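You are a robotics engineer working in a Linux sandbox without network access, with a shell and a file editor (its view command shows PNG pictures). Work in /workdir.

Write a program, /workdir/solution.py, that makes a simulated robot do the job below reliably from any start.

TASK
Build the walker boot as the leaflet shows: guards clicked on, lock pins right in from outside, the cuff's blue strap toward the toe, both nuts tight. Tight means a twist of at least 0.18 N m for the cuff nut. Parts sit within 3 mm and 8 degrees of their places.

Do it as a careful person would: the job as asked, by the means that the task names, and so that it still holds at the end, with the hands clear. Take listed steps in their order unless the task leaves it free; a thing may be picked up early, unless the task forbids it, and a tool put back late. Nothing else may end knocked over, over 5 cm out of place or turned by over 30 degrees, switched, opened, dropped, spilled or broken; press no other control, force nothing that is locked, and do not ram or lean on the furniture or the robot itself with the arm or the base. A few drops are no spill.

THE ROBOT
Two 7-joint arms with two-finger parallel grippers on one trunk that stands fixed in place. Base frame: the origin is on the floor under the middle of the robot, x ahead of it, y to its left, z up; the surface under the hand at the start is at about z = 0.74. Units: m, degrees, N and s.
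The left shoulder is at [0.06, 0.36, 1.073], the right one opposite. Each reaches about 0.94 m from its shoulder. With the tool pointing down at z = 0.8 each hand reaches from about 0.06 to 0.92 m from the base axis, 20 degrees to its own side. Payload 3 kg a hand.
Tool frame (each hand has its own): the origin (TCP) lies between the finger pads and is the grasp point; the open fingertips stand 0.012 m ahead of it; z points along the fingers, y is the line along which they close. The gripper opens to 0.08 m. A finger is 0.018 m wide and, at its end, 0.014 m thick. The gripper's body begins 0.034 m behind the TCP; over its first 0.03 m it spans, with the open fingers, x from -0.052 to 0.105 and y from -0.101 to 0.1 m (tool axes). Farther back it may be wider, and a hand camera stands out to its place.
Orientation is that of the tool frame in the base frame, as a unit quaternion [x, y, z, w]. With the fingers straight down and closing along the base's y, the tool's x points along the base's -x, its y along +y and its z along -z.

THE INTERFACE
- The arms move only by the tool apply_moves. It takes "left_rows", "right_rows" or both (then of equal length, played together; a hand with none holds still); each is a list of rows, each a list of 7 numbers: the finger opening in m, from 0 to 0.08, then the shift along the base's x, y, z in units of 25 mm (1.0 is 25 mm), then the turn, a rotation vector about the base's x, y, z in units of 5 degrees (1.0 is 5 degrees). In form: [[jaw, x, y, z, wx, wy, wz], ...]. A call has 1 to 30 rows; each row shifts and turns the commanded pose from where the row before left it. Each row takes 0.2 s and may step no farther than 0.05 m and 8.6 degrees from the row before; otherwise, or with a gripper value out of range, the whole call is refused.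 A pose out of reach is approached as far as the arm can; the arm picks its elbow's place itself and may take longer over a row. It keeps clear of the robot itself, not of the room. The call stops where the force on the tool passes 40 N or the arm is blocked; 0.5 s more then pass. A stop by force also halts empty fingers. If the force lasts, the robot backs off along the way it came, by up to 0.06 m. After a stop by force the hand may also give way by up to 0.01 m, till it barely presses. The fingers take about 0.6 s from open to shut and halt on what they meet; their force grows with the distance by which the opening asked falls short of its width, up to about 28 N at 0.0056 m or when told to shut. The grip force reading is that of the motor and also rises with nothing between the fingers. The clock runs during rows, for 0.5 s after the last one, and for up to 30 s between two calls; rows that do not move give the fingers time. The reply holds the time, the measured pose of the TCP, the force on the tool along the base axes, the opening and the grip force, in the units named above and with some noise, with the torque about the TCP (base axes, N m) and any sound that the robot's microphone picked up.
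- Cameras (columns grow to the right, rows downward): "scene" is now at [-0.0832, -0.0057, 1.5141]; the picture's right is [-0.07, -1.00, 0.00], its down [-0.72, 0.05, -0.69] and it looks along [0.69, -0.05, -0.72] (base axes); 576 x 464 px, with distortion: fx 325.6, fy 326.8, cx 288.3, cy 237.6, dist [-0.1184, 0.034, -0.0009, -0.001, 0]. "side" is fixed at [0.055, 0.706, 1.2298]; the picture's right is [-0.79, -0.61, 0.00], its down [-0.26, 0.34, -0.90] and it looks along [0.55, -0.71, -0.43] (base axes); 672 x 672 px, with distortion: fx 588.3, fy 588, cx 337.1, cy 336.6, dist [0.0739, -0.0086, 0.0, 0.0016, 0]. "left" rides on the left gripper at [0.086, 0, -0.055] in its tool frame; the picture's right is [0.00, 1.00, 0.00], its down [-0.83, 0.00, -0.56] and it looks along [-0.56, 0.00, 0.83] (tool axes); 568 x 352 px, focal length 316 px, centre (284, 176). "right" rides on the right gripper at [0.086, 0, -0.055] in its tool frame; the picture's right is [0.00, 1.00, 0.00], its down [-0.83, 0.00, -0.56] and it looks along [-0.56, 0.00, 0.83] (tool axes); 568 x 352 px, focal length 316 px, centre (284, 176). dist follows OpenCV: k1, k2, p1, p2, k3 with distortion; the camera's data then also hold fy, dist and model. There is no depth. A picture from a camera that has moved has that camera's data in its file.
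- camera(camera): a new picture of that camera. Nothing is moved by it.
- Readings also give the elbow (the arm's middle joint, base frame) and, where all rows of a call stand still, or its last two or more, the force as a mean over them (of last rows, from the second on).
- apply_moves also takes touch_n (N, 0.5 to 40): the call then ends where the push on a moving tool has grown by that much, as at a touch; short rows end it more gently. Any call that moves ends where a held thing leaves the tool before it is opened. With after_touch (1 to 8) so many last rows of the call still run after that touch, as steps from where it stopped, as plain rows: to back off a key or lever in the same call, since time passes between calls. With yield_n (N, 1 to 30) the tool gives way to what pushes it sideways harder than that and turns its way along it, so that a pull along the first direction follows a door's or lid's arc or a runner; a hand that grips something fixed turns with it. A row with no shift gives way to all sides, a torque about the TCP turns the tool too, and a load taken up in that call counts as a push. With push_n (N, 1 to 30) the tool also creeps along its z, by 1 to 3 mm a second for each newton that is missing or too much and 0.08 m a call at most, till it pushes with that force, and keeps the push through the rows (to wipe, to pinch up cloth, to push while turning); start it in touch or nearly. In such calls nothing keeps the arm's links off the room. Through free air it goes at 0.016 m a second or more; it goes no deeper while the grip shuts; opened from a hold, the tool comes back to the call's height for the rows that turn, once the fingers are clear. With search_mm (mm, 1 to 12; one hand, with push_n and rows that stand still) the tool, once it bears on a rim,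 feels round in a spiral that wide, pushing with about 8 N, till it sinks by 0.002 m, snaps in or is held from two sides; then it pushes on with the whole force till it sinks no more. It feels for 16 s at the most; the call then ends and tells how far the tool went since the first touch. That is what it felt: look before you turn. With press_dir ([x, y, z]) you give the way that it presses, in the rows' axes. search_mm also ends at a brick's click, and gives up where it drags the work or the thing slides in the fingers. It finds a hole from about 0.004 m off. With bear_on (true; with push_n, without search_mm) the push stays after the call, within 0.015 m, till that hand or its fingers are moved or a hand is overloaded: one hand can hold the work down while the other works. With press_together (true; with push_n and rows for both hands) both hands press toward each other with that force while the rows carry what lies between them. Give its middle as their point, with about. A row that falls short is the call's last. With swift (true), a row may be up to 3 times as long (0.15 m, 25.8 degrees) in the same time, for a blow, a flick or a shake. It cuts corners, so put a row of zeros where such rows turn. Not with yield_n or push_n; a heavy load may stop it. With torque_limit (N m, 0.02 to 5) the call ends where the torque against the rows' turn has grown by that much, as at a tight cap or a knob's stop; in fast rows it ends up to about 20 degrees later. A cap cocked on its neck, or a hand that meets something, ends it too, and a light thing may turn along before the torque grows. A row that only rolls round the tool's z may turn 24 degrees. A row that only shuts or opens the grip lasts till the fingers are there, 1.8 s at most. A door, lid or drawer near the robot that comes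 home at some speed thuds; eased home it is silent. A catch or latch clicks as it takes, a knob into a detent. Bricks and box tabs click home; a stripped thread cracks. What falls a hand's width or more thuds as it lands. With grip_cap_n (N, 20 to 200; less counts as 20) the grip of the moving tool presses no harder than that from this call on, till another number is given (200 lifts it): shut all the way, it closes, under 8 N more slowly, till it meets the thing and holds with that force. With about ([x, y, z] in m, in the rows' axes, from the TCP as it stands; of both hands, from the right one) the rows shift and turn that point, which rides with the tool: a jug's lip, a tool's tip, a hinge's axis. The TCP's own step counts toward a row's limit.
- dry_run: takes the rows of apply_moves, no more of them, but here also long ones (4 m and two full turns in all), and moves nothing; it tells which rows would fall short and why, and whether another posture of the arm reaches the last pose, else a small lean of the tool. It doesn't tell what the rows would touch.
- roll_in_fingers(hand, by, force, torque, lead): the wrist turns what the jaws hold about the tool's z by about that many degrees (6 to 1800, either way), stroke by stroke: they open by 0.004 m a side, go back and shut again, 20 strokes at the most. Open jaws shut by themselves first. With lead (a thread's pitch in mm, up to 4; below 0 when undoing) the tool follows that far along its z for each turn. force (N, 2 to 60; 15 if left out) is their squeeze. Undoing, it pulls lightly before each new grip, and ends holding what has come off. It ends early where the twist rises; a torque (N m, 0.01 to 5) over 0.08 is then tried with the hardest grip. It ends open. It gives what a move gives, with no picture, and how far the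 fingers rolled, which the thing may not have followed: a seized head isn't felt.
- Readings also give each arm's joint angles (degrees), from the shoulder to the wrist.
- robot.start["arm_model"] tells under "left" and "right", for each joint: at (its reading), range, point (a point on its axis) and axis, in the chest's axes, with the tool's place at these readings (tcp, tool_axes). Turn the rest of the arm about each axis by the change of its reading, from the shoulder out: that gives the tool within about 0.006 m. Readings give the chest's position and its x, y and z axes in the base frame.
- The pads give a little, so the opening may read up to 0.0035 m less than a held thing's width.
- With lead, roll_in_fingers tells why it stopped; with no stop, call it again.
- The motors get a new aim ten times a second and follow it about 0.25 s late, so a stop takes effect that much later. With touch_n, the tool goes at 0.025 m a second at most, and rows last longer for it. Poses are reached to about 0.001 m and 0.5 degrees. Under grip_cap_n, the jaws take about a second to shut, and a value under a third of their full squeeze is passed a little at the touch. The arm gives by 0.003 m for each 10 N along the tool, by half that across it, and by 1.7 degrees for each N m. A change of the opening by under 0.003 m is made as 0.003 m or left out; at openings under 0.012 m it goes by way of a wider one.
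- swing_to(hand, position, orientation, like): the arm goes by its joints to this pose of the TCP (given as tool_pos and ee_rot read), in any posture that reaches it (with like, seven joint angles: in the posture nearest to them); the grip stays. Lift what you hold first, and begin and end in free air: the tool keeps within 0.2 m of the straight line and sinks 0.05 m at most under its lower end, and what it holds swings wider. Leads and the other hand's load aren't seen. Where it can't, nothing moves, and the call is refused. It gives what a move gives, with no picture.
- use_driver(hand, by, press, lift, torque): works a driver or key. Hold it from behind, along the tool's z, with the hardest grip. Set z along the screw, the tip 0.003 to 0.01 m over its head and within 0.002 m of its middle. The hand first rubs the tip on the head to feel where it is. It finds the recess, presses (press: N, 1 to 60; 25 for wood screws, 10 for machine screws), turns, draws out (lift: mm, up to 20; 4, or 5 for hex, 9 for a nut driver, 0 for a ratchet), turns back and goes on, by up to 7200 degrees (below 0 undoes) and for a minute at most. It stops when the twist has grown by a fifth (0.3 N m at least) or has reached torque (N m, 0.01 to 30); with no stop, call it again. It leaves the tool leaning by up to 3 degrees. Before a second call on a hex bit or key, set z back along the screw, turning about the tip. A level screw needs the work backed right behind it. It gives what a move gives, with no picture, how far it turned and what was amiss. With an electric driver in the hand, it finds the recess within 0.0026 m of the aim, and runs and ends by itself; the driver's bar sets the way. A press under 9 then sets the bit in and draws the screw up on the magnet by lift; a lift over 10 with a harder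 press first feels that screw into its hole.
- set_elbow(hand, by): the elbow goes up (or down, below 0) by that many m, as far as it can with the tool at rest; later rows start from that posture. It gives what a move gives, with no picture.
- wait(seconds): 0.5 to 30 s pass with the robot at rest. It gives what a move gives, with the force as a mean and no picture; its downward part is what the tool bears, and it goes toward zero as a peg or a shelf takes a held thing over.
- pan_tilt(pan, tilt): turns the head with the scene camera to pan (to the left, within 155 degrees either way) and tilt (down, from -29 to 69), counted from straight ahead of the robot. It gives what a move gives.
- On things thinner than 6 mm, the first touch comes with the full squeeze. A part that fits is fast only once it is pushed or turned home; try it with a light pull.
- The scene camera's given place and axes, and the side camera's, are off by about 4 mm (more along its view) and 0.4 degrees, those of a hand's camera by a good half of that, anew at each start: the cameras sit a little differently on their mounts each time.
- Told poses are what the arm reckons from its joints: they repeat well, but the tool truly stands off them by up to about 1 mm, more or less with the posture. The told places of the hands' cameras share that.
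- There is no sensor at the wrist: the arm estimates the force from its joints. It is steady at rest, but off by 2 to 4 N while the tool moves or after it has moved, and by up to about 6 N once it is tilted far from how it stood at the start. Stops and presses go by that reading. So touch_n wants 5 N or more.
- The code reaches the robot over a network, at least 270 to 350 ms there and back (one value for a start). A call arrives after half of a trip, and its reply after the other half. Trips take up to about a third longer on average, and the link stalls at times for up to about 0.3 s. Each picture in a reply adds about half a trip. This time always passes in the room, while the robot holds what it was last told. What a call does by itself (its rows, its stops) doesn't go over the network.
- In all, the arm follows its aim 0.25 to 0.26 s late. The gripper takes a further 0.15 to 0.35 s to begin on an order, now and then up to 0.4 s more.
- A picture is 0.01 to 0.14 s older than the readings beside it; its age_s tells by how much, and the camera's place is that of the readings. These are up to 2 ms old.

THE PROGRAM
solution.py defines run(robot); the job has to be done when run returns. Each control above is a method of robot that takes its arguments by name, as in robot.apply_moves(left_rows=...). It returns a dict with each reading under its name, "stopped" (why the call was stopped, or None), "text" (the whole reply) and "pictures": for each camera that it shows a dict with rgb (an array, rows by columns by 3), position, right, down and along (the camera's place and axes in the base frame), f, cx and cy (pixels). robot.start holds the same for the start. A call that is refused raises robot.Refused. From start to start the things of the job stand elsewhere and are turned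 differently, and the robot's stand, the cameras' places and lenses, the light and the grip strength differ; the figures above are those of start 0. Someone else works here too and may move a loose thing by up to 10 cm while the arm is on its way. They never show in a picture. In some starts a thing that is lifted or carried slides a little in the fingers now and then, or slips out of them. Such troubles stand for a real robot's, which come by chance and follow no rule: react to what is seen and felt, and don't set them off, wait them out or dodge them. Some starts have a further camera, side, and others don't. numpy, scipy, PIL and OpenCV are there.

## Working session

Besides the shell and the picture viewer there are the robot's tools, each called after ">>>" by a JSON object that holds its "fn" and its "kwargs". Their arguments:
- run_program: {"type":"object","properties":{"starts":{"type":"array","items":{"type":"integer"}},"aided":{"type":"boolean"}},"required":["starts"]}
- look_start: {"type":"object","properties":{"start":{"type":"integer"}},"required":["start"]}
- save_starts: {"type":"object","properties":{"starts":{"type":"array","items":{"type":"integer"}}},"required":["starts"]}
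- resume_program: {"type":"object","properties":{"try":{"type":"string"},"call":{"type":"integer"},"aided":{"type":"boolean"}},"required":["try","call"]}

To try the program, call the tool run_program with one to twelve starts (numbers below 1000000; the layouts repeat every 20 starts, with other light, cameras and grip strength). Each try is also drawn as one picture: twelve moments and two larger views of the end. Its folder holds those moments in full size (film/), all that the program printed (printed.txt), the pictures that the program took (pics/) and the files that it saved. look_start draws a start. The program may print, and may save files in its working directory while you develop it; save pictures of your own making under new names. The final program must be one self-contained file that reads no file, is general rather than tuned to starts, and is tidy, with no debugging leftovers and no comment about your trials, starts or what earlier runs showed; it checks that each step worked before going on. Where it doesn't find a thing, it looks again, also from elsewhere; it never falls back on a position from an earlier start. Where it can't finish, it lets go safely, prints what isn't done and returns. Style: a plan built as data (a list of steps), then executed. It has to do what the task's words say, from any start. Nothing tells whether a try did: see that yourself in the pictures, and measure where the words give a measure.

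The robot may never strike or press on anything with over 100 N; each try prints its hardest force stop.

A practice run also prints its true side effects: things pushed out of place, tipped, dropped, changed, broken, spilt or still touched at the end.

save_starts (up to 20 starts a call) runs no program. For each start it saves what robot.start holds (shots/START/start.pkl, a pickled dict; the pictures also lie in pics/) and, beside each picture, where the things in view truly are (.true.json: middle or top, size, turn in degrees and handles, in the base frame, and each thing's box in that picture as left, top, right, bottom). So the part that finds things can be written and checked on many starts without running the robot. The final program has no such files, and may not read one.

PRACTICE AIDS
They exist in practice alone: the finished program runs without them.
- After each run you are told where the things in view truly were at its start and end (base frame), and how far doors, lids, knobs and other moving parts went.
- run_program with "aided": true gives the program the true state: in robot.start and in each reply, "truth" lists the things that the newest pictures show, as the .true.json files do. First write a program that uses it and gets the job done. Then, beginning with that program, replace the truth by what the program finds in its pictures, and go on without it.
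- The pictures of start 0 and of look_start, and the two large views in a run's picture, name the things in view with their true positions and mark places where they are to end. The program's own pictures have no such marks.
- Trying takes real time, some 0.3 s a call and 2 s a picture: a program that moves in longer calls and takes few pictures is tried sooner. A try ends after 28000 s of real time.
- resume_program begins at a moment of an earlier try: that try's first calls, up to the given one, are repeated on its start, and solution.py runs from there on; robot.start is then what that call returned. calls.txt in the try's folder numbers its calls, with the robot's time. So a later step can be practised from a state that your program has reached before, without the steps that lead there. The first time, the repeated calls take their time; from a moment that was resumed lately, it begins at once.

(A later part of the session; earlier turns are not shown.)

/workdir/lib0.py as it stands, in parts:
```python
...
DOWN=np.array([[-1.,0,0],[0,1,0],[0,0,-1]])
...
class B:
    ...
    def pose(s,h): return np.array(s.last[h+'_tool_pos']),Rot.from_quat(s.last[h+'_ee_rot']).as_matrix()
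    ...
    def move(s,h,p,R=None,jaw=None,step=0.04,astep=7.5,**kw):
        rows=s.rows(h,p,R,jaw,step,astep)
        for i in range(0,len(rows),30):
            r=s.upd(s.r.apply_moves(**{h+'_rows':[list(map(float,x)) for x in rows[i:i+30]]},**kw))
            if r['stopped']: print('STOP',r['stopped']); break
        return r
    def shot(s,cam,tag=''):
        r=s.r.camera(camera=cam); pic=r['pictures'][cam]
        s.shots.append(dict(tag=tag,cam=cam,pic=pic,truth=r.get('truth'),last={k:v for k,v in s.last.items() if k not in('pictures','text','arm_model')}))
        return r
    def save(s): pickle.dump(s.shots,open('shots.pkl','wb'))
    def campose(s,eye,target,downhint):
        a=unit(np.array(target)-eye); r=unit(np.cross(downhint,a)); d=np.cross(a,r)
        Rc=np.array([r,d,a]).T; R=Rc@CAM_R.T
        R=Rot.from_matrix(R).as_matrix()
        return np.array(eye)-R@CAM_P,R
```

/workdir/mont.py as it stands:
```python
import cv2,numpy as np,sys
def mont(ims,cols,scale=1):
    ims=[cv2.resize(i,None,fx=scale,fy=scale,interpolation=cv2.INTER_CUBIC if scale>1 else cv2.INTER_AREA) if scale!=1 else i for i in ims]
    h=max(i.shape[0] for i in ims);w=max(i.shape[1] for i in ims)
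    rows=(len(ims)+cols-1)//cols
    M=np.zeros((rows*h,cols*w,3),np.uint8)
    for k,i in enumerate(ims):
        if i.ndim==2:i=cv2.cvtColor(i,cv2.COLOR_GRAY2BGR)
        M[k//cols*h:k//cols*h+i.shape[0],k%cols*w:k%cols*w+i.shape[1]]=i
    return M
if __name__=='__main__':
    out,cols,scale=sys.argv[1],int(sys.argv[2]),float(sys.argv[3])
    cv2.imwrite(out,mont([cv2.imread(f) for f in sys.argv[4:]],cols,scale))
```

View /workdir/v/a.png

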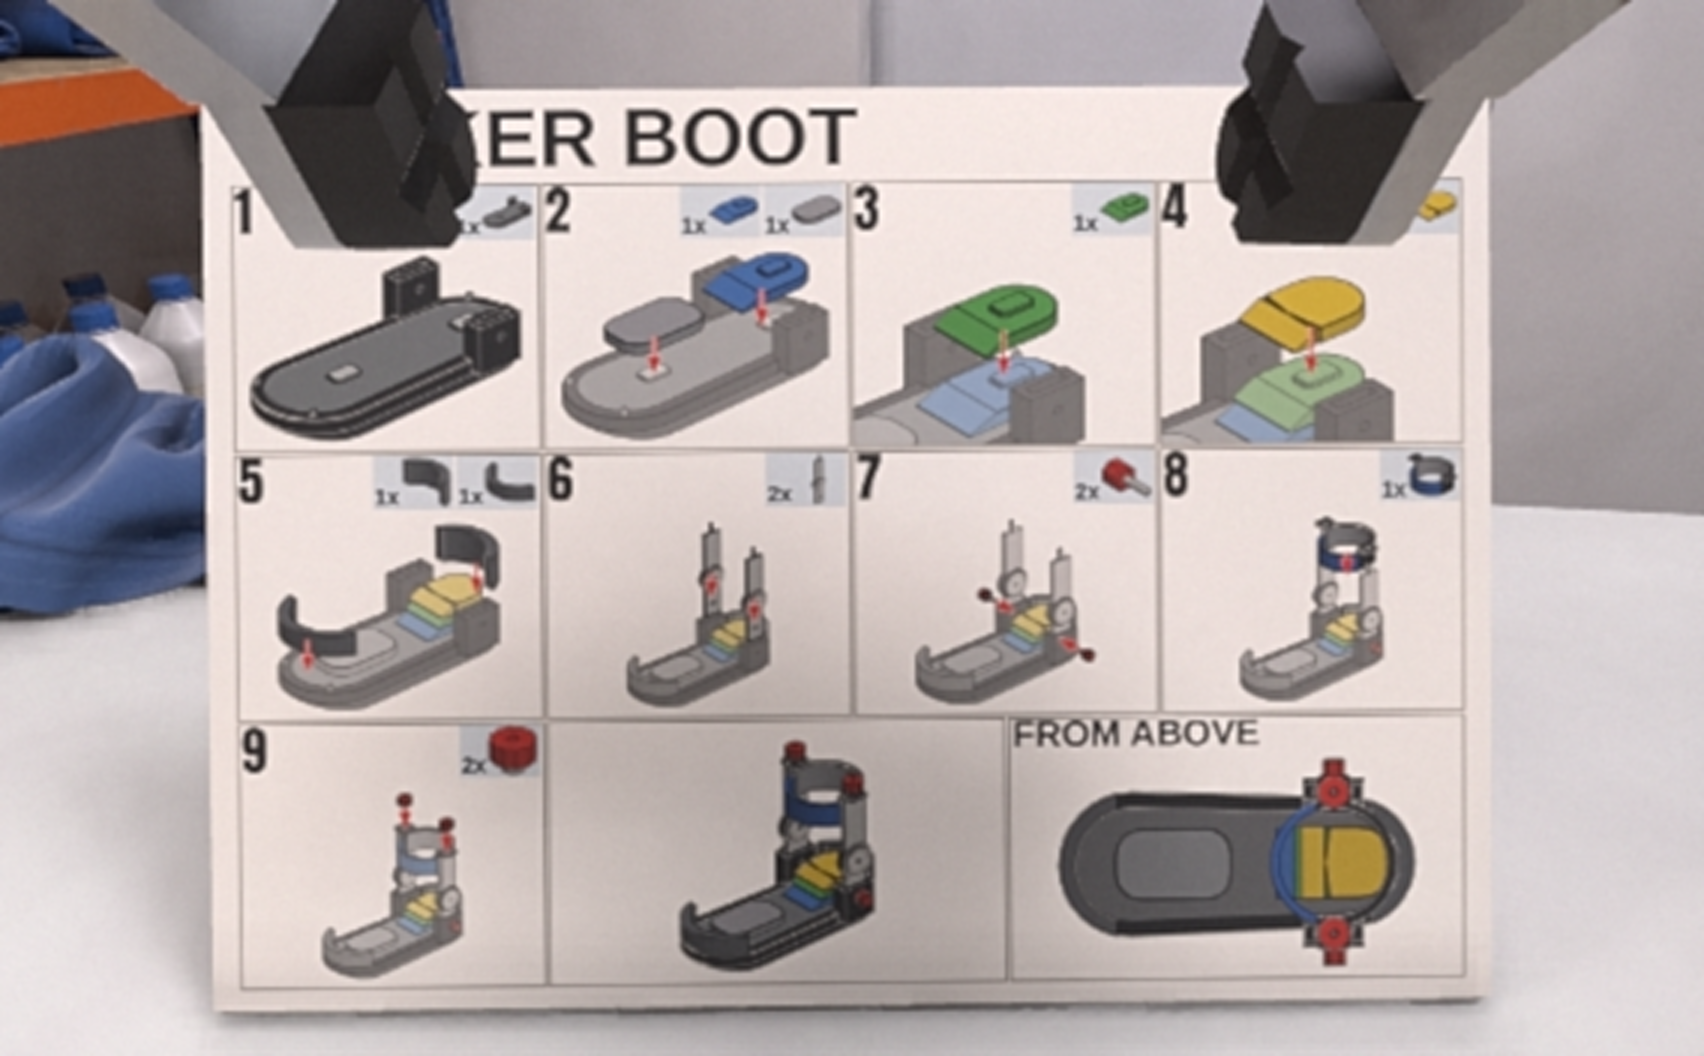

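View /workdir/v/b.png

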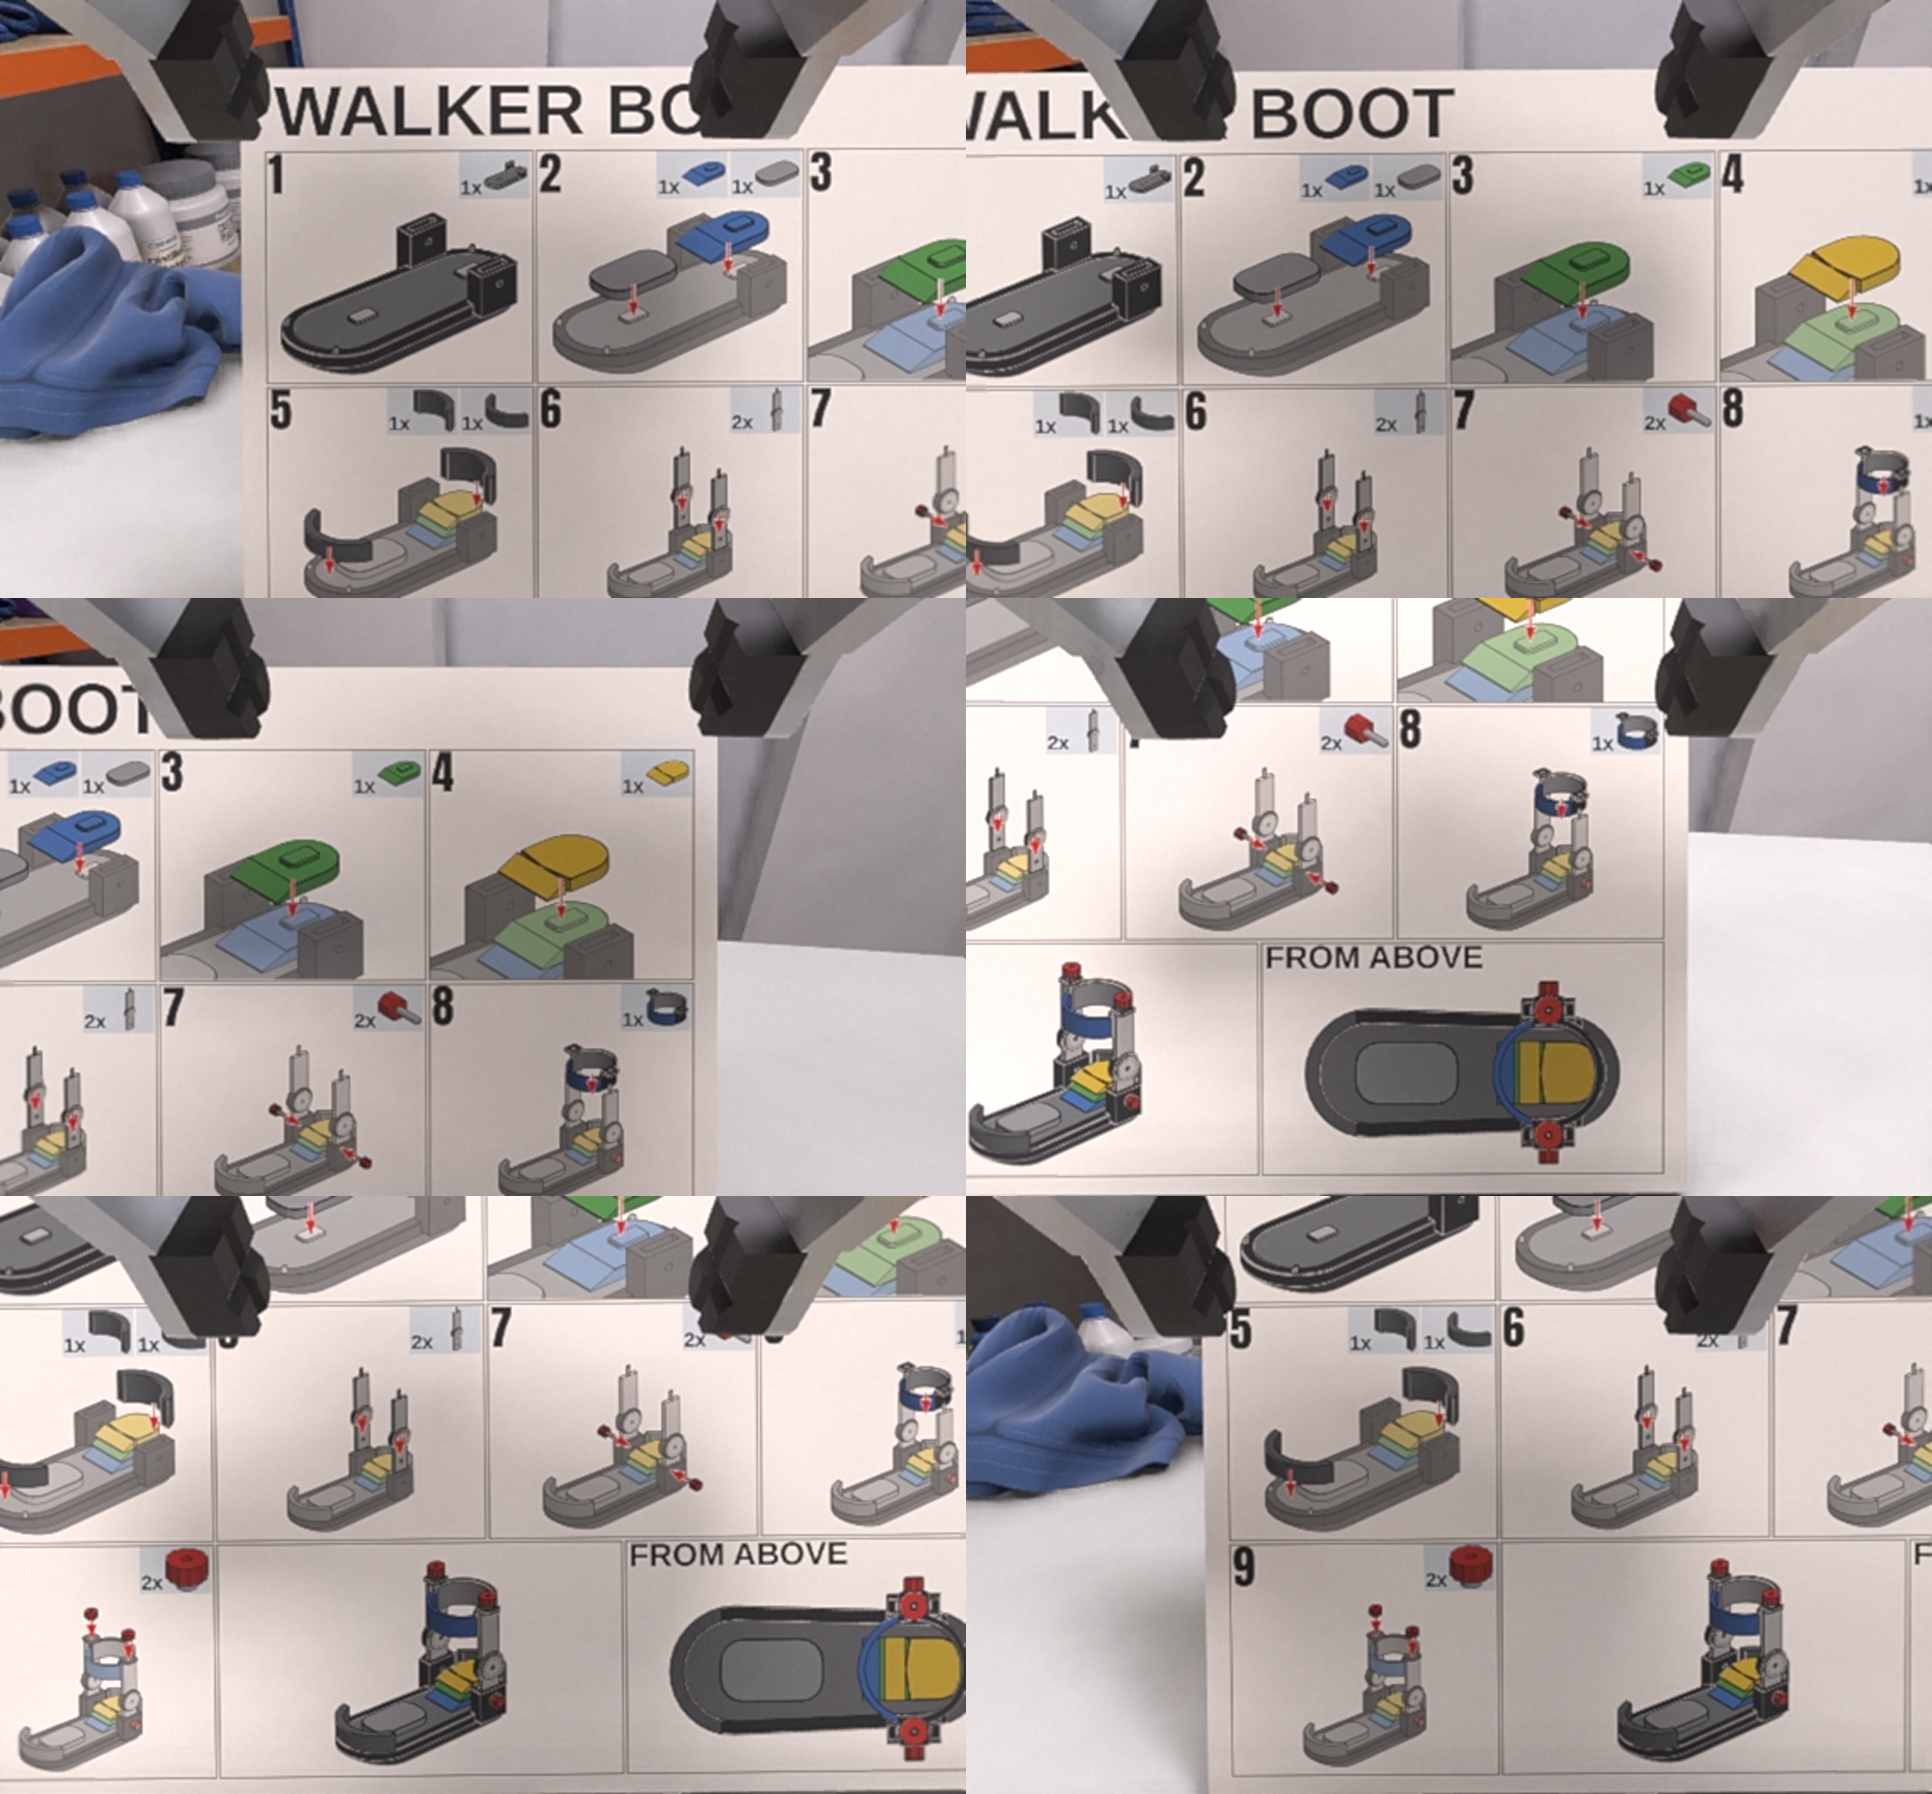

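```bash
cd /workdir; cat > ex2.py <<'E'
def run(robot):
    b=B(robot)
    def view(h,t,az,el,dist,tag):
        t=np.array(t); d=np.array([np.cos(np.radians(az))*np.cos(np.radians(el)),np.sin(np.radians(az))*np.cos(np.radians(el)),np.sin(np.radians(el))])
        hint=np.array([-np.cos(np.radians(az)),-np.sin(np.radians(az)),1.0])
        p,R=b.campose(t+d*dist,t,hint)
        r=b.move(h,p,R)
        e=np.linalg.norm(b.pose(h)[0]-p)
        if e>0.003: print('short',tag,az,el,e)
        b.shot(h,tag)
    S=np.array([0.467,-0.083,0.76])
    b.move('left',[0.5,0.42,1.09])
    for az,el,dist in [(180,90,0.30),(180,60,0.3),(120,60,0.3),(240,60,0.3),(90,85,0.25),(270,85,0.25)]:
        view('right',S,az,el,dist,'sole')
    H=S+[0.09,0,0.01]; T=S+[-0.09,0,0]
    for az,el,dist in [(180,90,0.17),(180,55,0.17),(270,45,0.19),(90,45,0.19),(270,88,0.17),(90,88,0.17)]:
        view('right',H,az,el,dist,'heel')
    for az,el,dist in [(180,90,0.15),(180,50,0.16),(270,45,0.17),(90,45,0.17)]:
        view('right',T,az,el,dist,'toe')
    b.move('right',[0.45,-0.25,0.95],DOWN)
    for t,tag in [([0.36,-0.349,0.755],'long'),([0.419,-0.473,0.755],'mid'),([0.398,-0.255,0.753],'short'),([0.53,-0.253,0.753],'cush'),([0.491,-0.393,0.768],'hg'),([0.581,-0.369,0.761],'tg')]:
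        for az,el,dist in [(180,90,0.16),(90,50,0.17),(180,45,0.17),(270,50,0.17)]:
            view('right',t,az,el,dist,tag)
    b.move('right',[0.45,-0.35,1.05],DOWN)
    for t,tag in [([0.343,0.325,0.764],'up'),([0.35,0.186,0.757],'pin'),([0.497,0.222,0.757],'nut'),([0.535,0.367,0.77],'cuff')]:
        for az,el,dist in [(180,90,0.17),(90,50,0.17),(180,45,0.17),(270,50,0.17)]:
            view('left',t,az,el,dist,tag)
    b.save()
E
cat lib0.py ex2.py > solution.py
```

```text
(no output)
```

>>> {"fn": "run_program", "kwargs": {"starts": [14], "aided": true}}

```text
start 14: the program ran to its end; ended at 169 s after 115 calls; force stops 0; side effects: none; picture: runs/003_start14/film.png
truly, at the start (base frame, m): boot sole middle [0.467, -0.083, 0.773], turned -89.0 degrees; long heel wedge middle [0.36, -0.349, 0.755], turned 98.0 degrees; middle heel wedge middle [0.419, -0.473, 0.755], turned 95.0 degrees; short heel wedge middle [0.398, -0.255, 0.753], turned -90.0 degrees; forefoot cushion middle [0.53, -0.253, 0.753], turned -90.0 degrees; calf cuff middle [0.535, 0.367, 0.77], turned 18.0 degrees; boot upright middle [0.343, 0.325, 0.764], turned -28.0 degrees; lock pin middle [0.35, 0.186, 0.757], turned -87.0 degrees; boot upright middle [0.411, 0.329, 0.764], turned -28.0 degrees; lock pin middle [0.418, 0.189, 0.757], turned -87.0 degrees; toe guard middle [0.581, -0.369, 0.761], turned 128.0 degrees; heel guard middle [0.491, -0.393, 0.768], turned -90.0 degrees; cuff nut middle [0.497, 0.222, 0.757], turned -177.0 degrees; cuff nut middle [0.552, 0.225, 0.757], turned -177.0 degrees; boot leaflet middle [0.764, -0.07, 0.873], turned -83.0 degrees; boot right board middle [0.465, -0.345, 0.744], turned -90.0 degrees
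truly, at the end (base frame, m): boot sole middle [0.467, -0.083, 0.773], turned -89.0 degrees; long heel wedge middle [0.36, -0.349, 0.755], turned 98.0 degrees; middle heel wedge middle [0.419, -0.473, 0.755], turned 95.0 degrees; short heel wedge middle [0.398, -0.255, 0.753], turned -90.0 degrees; forefoot cushion middle [0.53, -0.253, 0.753], turned -90.0 degrees; calf cuff middle [0.535, 0.367, 0.77], turned 18.0 degrees; boot upright middle [0.343, 0.325, 0.764], turned -28.0 degrees; lock pin middle [0.35, 0.186, 0.757], turned -87.0 degrees; boot upright middle [0.411, 0.329, 0.764], turned -28.0 degrees; lock pin middle [0.418, 0.189, 0.757], turned -87.0 degrees; toe guard middle [0.581, -0.369, 0.761], turned 128.0 degrees; heel guard middle [0.491, -0.393, 0.768], turned -90.0 degrees; cuff nut middle [0.497, 0.222, 0.757], turned -177.0 degrees; cuff nut middle [0.552, 0.225, 0.757], turned -177.0 degrees; boot right board middle [0.465, -0.345, 0.744], turned -90.0 degrees; boot left board middle [0.448, 0.295, 0.75], turned -87.0 degrees
short sole 270 85 0.03387948177157699
short long 180 90 0.23328850019169364
short long 90 50 0.061735574698789354
short long 180 45 0.08715481641881773
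short long 270 50 0.09745118834016592
short mid 180 90 0.21622414046412017
short mid 90 50 0.17845586919848214
short mid 180 45 0.1914143404365264
short mid 270 50 0.2126056867157093
short short 180 90 0.07038442417428524
short short 180 45 0.026951978262274304
short short 270 50 0.034147140275307714
short cush 180 90 0.17740317883677076
short cush 180 45 0.02916149971621842
short cush 270 50 0.032368908999957965
short hg 180 90 0.1551705525695265
short hg 90 50 0.13538283858655406
short hg 180 45 0.16114308688590626
short hg 270 50 0.17067951057541392
short tg 180 90 0.1550201463046842
short tg 90 50 0.10842758567936332
short tg 180 45 0.11760843384859329
short tg 270 50 0.14196178609971255
short up 180 45 0.02018377160873566
```

```bash
cd /workdir; cat > sh.py <<'E'
import pickle,sys,cv2,numpy as np
from mont import mont
def load(run):
    import glob
    d=glob.glob(f'runs/{int(run):03d}_*')[0]
    return pickle.load(open(d+'/shots.pkl','rb'))
if __name__=='__main__':
    S=load(sys.argv[1]); cols=int(sys.argv[2]); sc=float(sys.argv[3])
    sel=[]
    for a in sys.argv[4:]:
        if a.isdigit(): sel.append(int(a))
        else: sel+=[i for i,s in enumerate(S) if s['tag']==a]
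    ims=[]
    for i in sel:
        im=cv2.cvtColor(S[i]['pic']['rgb'],cv2.COLOR_RGB2BGR)
        if S[i]['cam'] in('left','right'): im=cv2.rotate(im,cv2.ROTATE_180)
        im=(255*(im/255.)**0.75).astype(np.uint8)
        im=cv2.resize(im,None,fx=sc,fy=sc,interpolation=cv2.INTER_CUBIC)
        cv2.putText(im,f"{i} {S[i]['tag']}",(5,im.shape[0]-8),0,0.6,(0,0,255),2); ims.append(im)
    cv2.imwrite('v/a.png',mont(ims,cols))
E
python3 sh.py 3 2 1.6 heel; cp v/a.png v/b.png; python3 sh.py 3 2 1.6 0 1 toe
```

```text
(no output)
```

View /workdir/v/b.png

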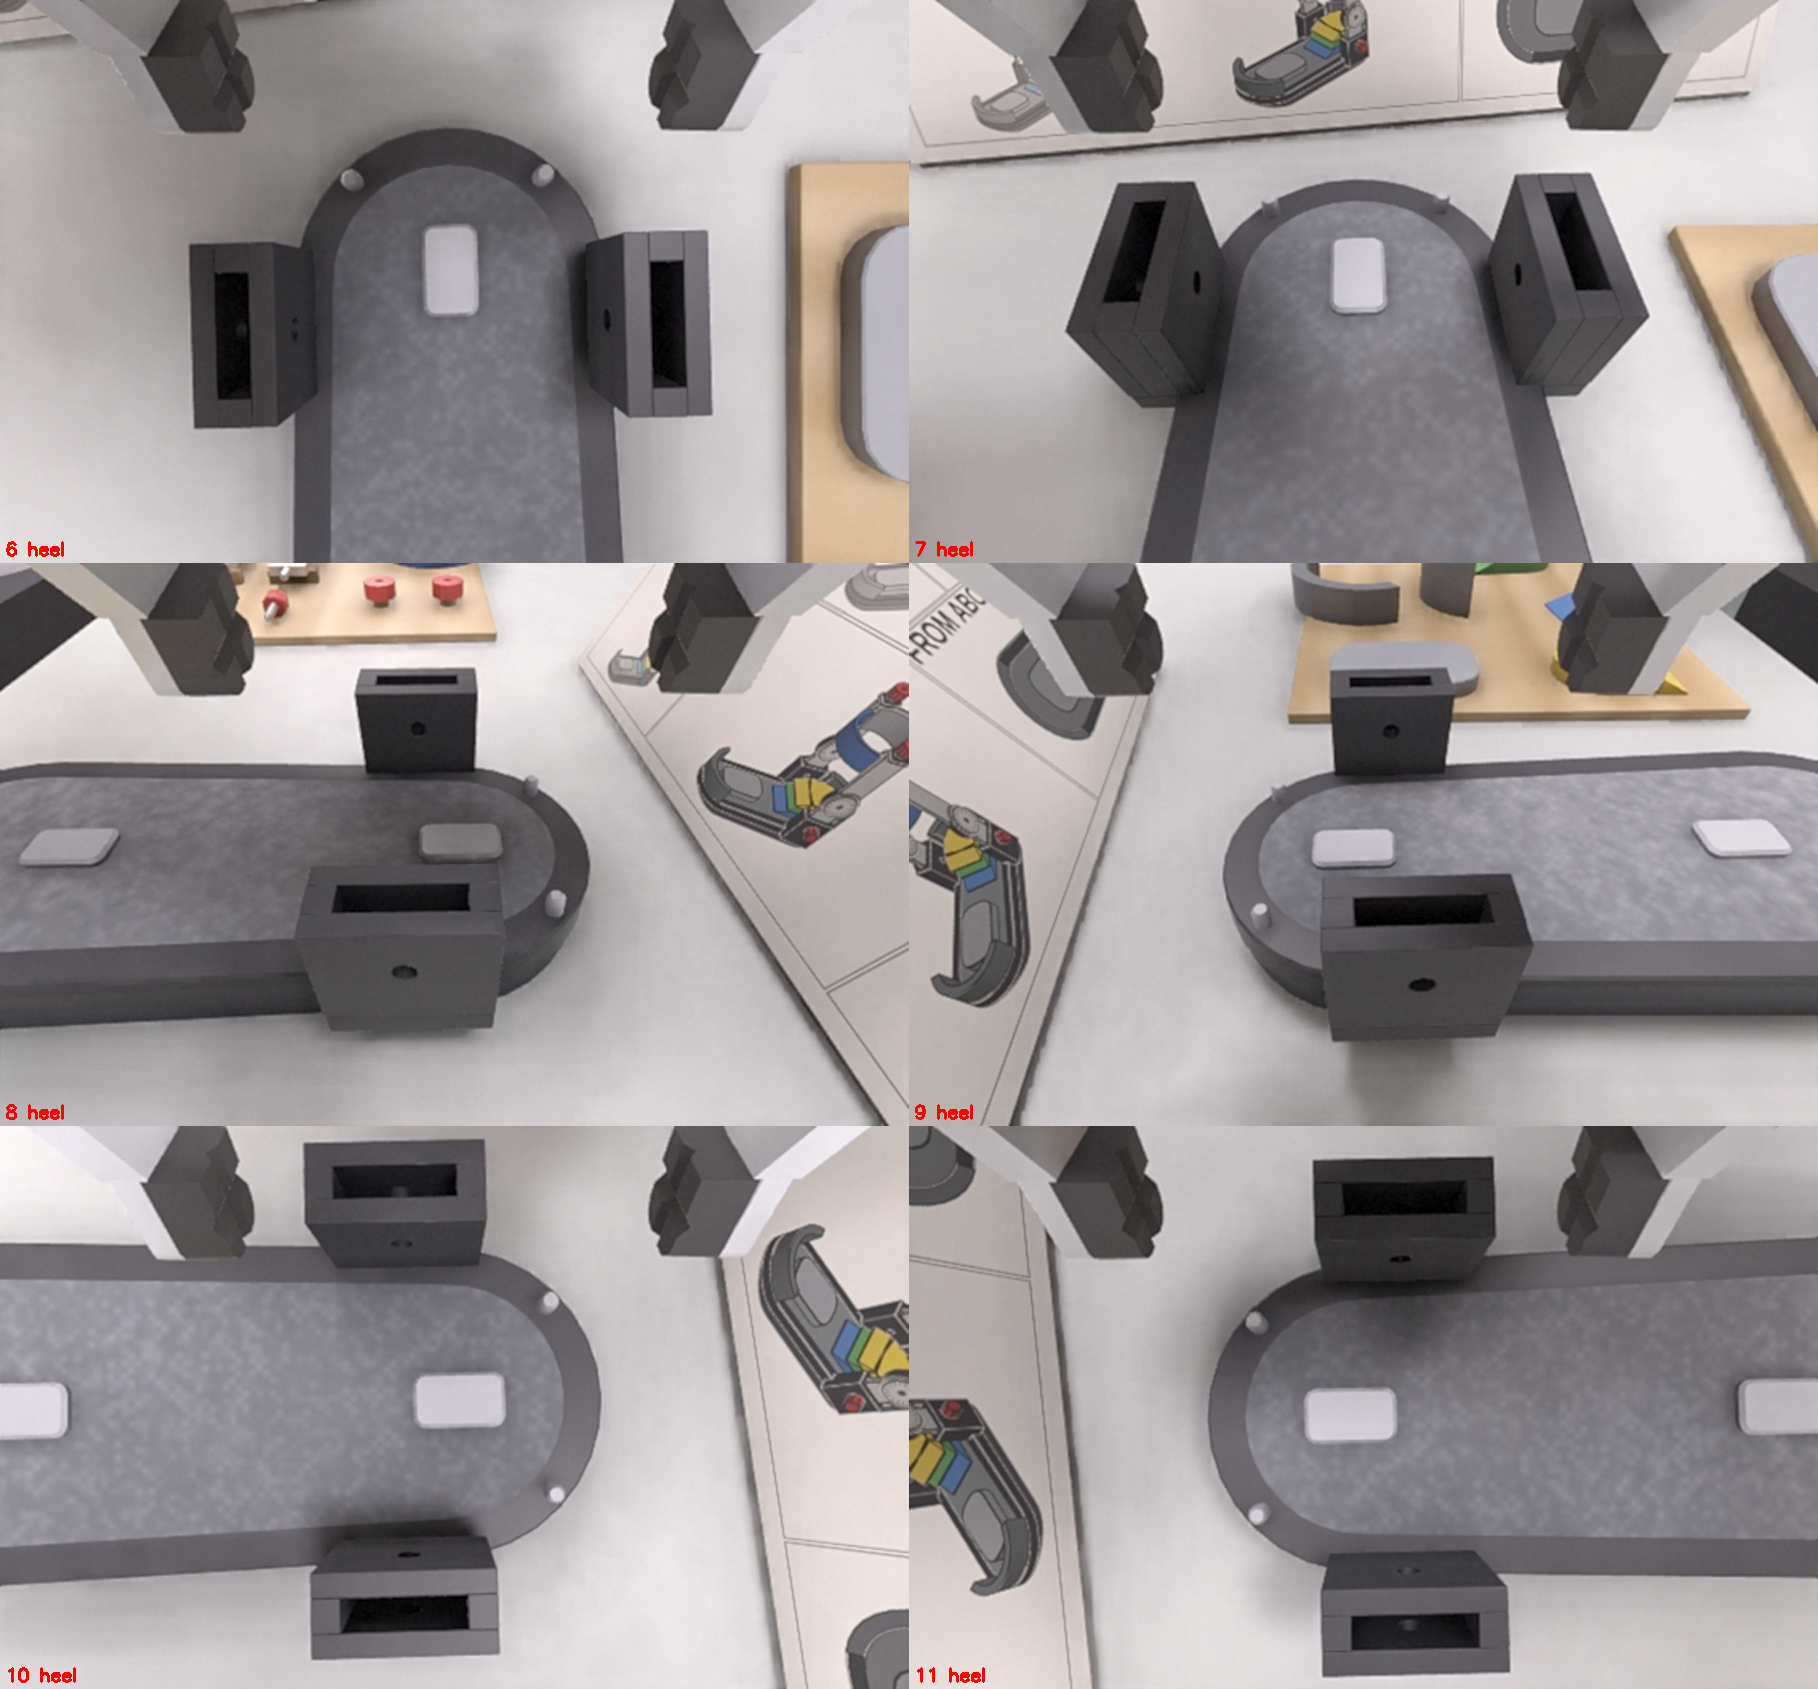

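View /workdir/v/a.png

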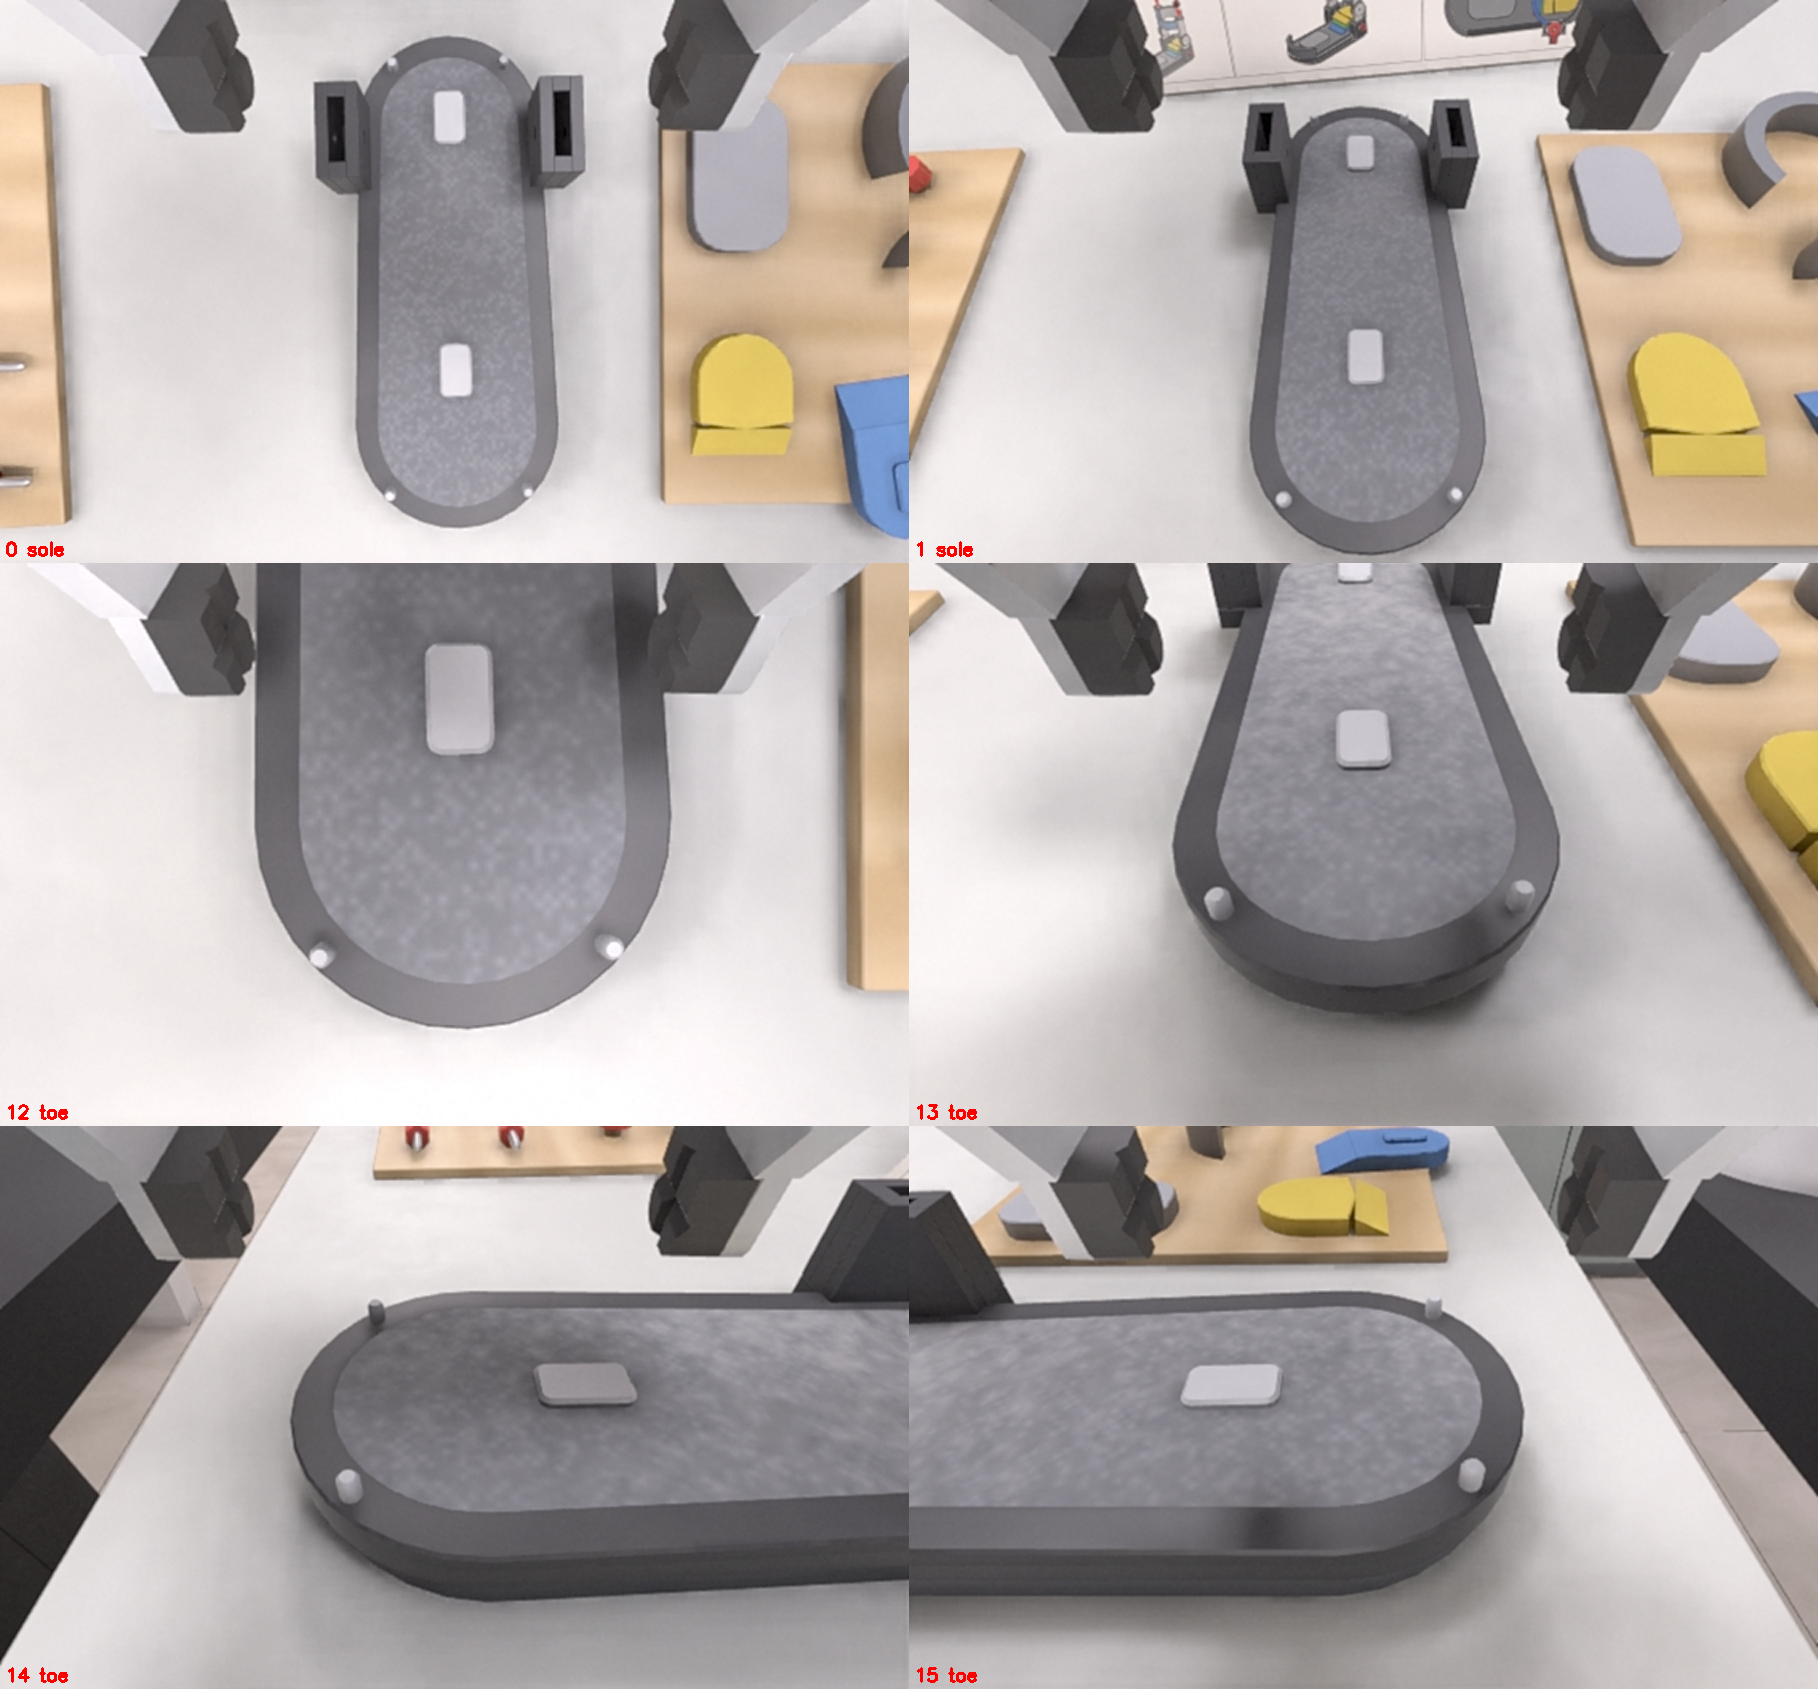

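```bash
cd /workdir; python3 sh.py 3 2 1.6 up pin; cp v/a.png v/b.png; python3 sh.py 3 2 1.6 nut cuff
```

```text
(no output)
```

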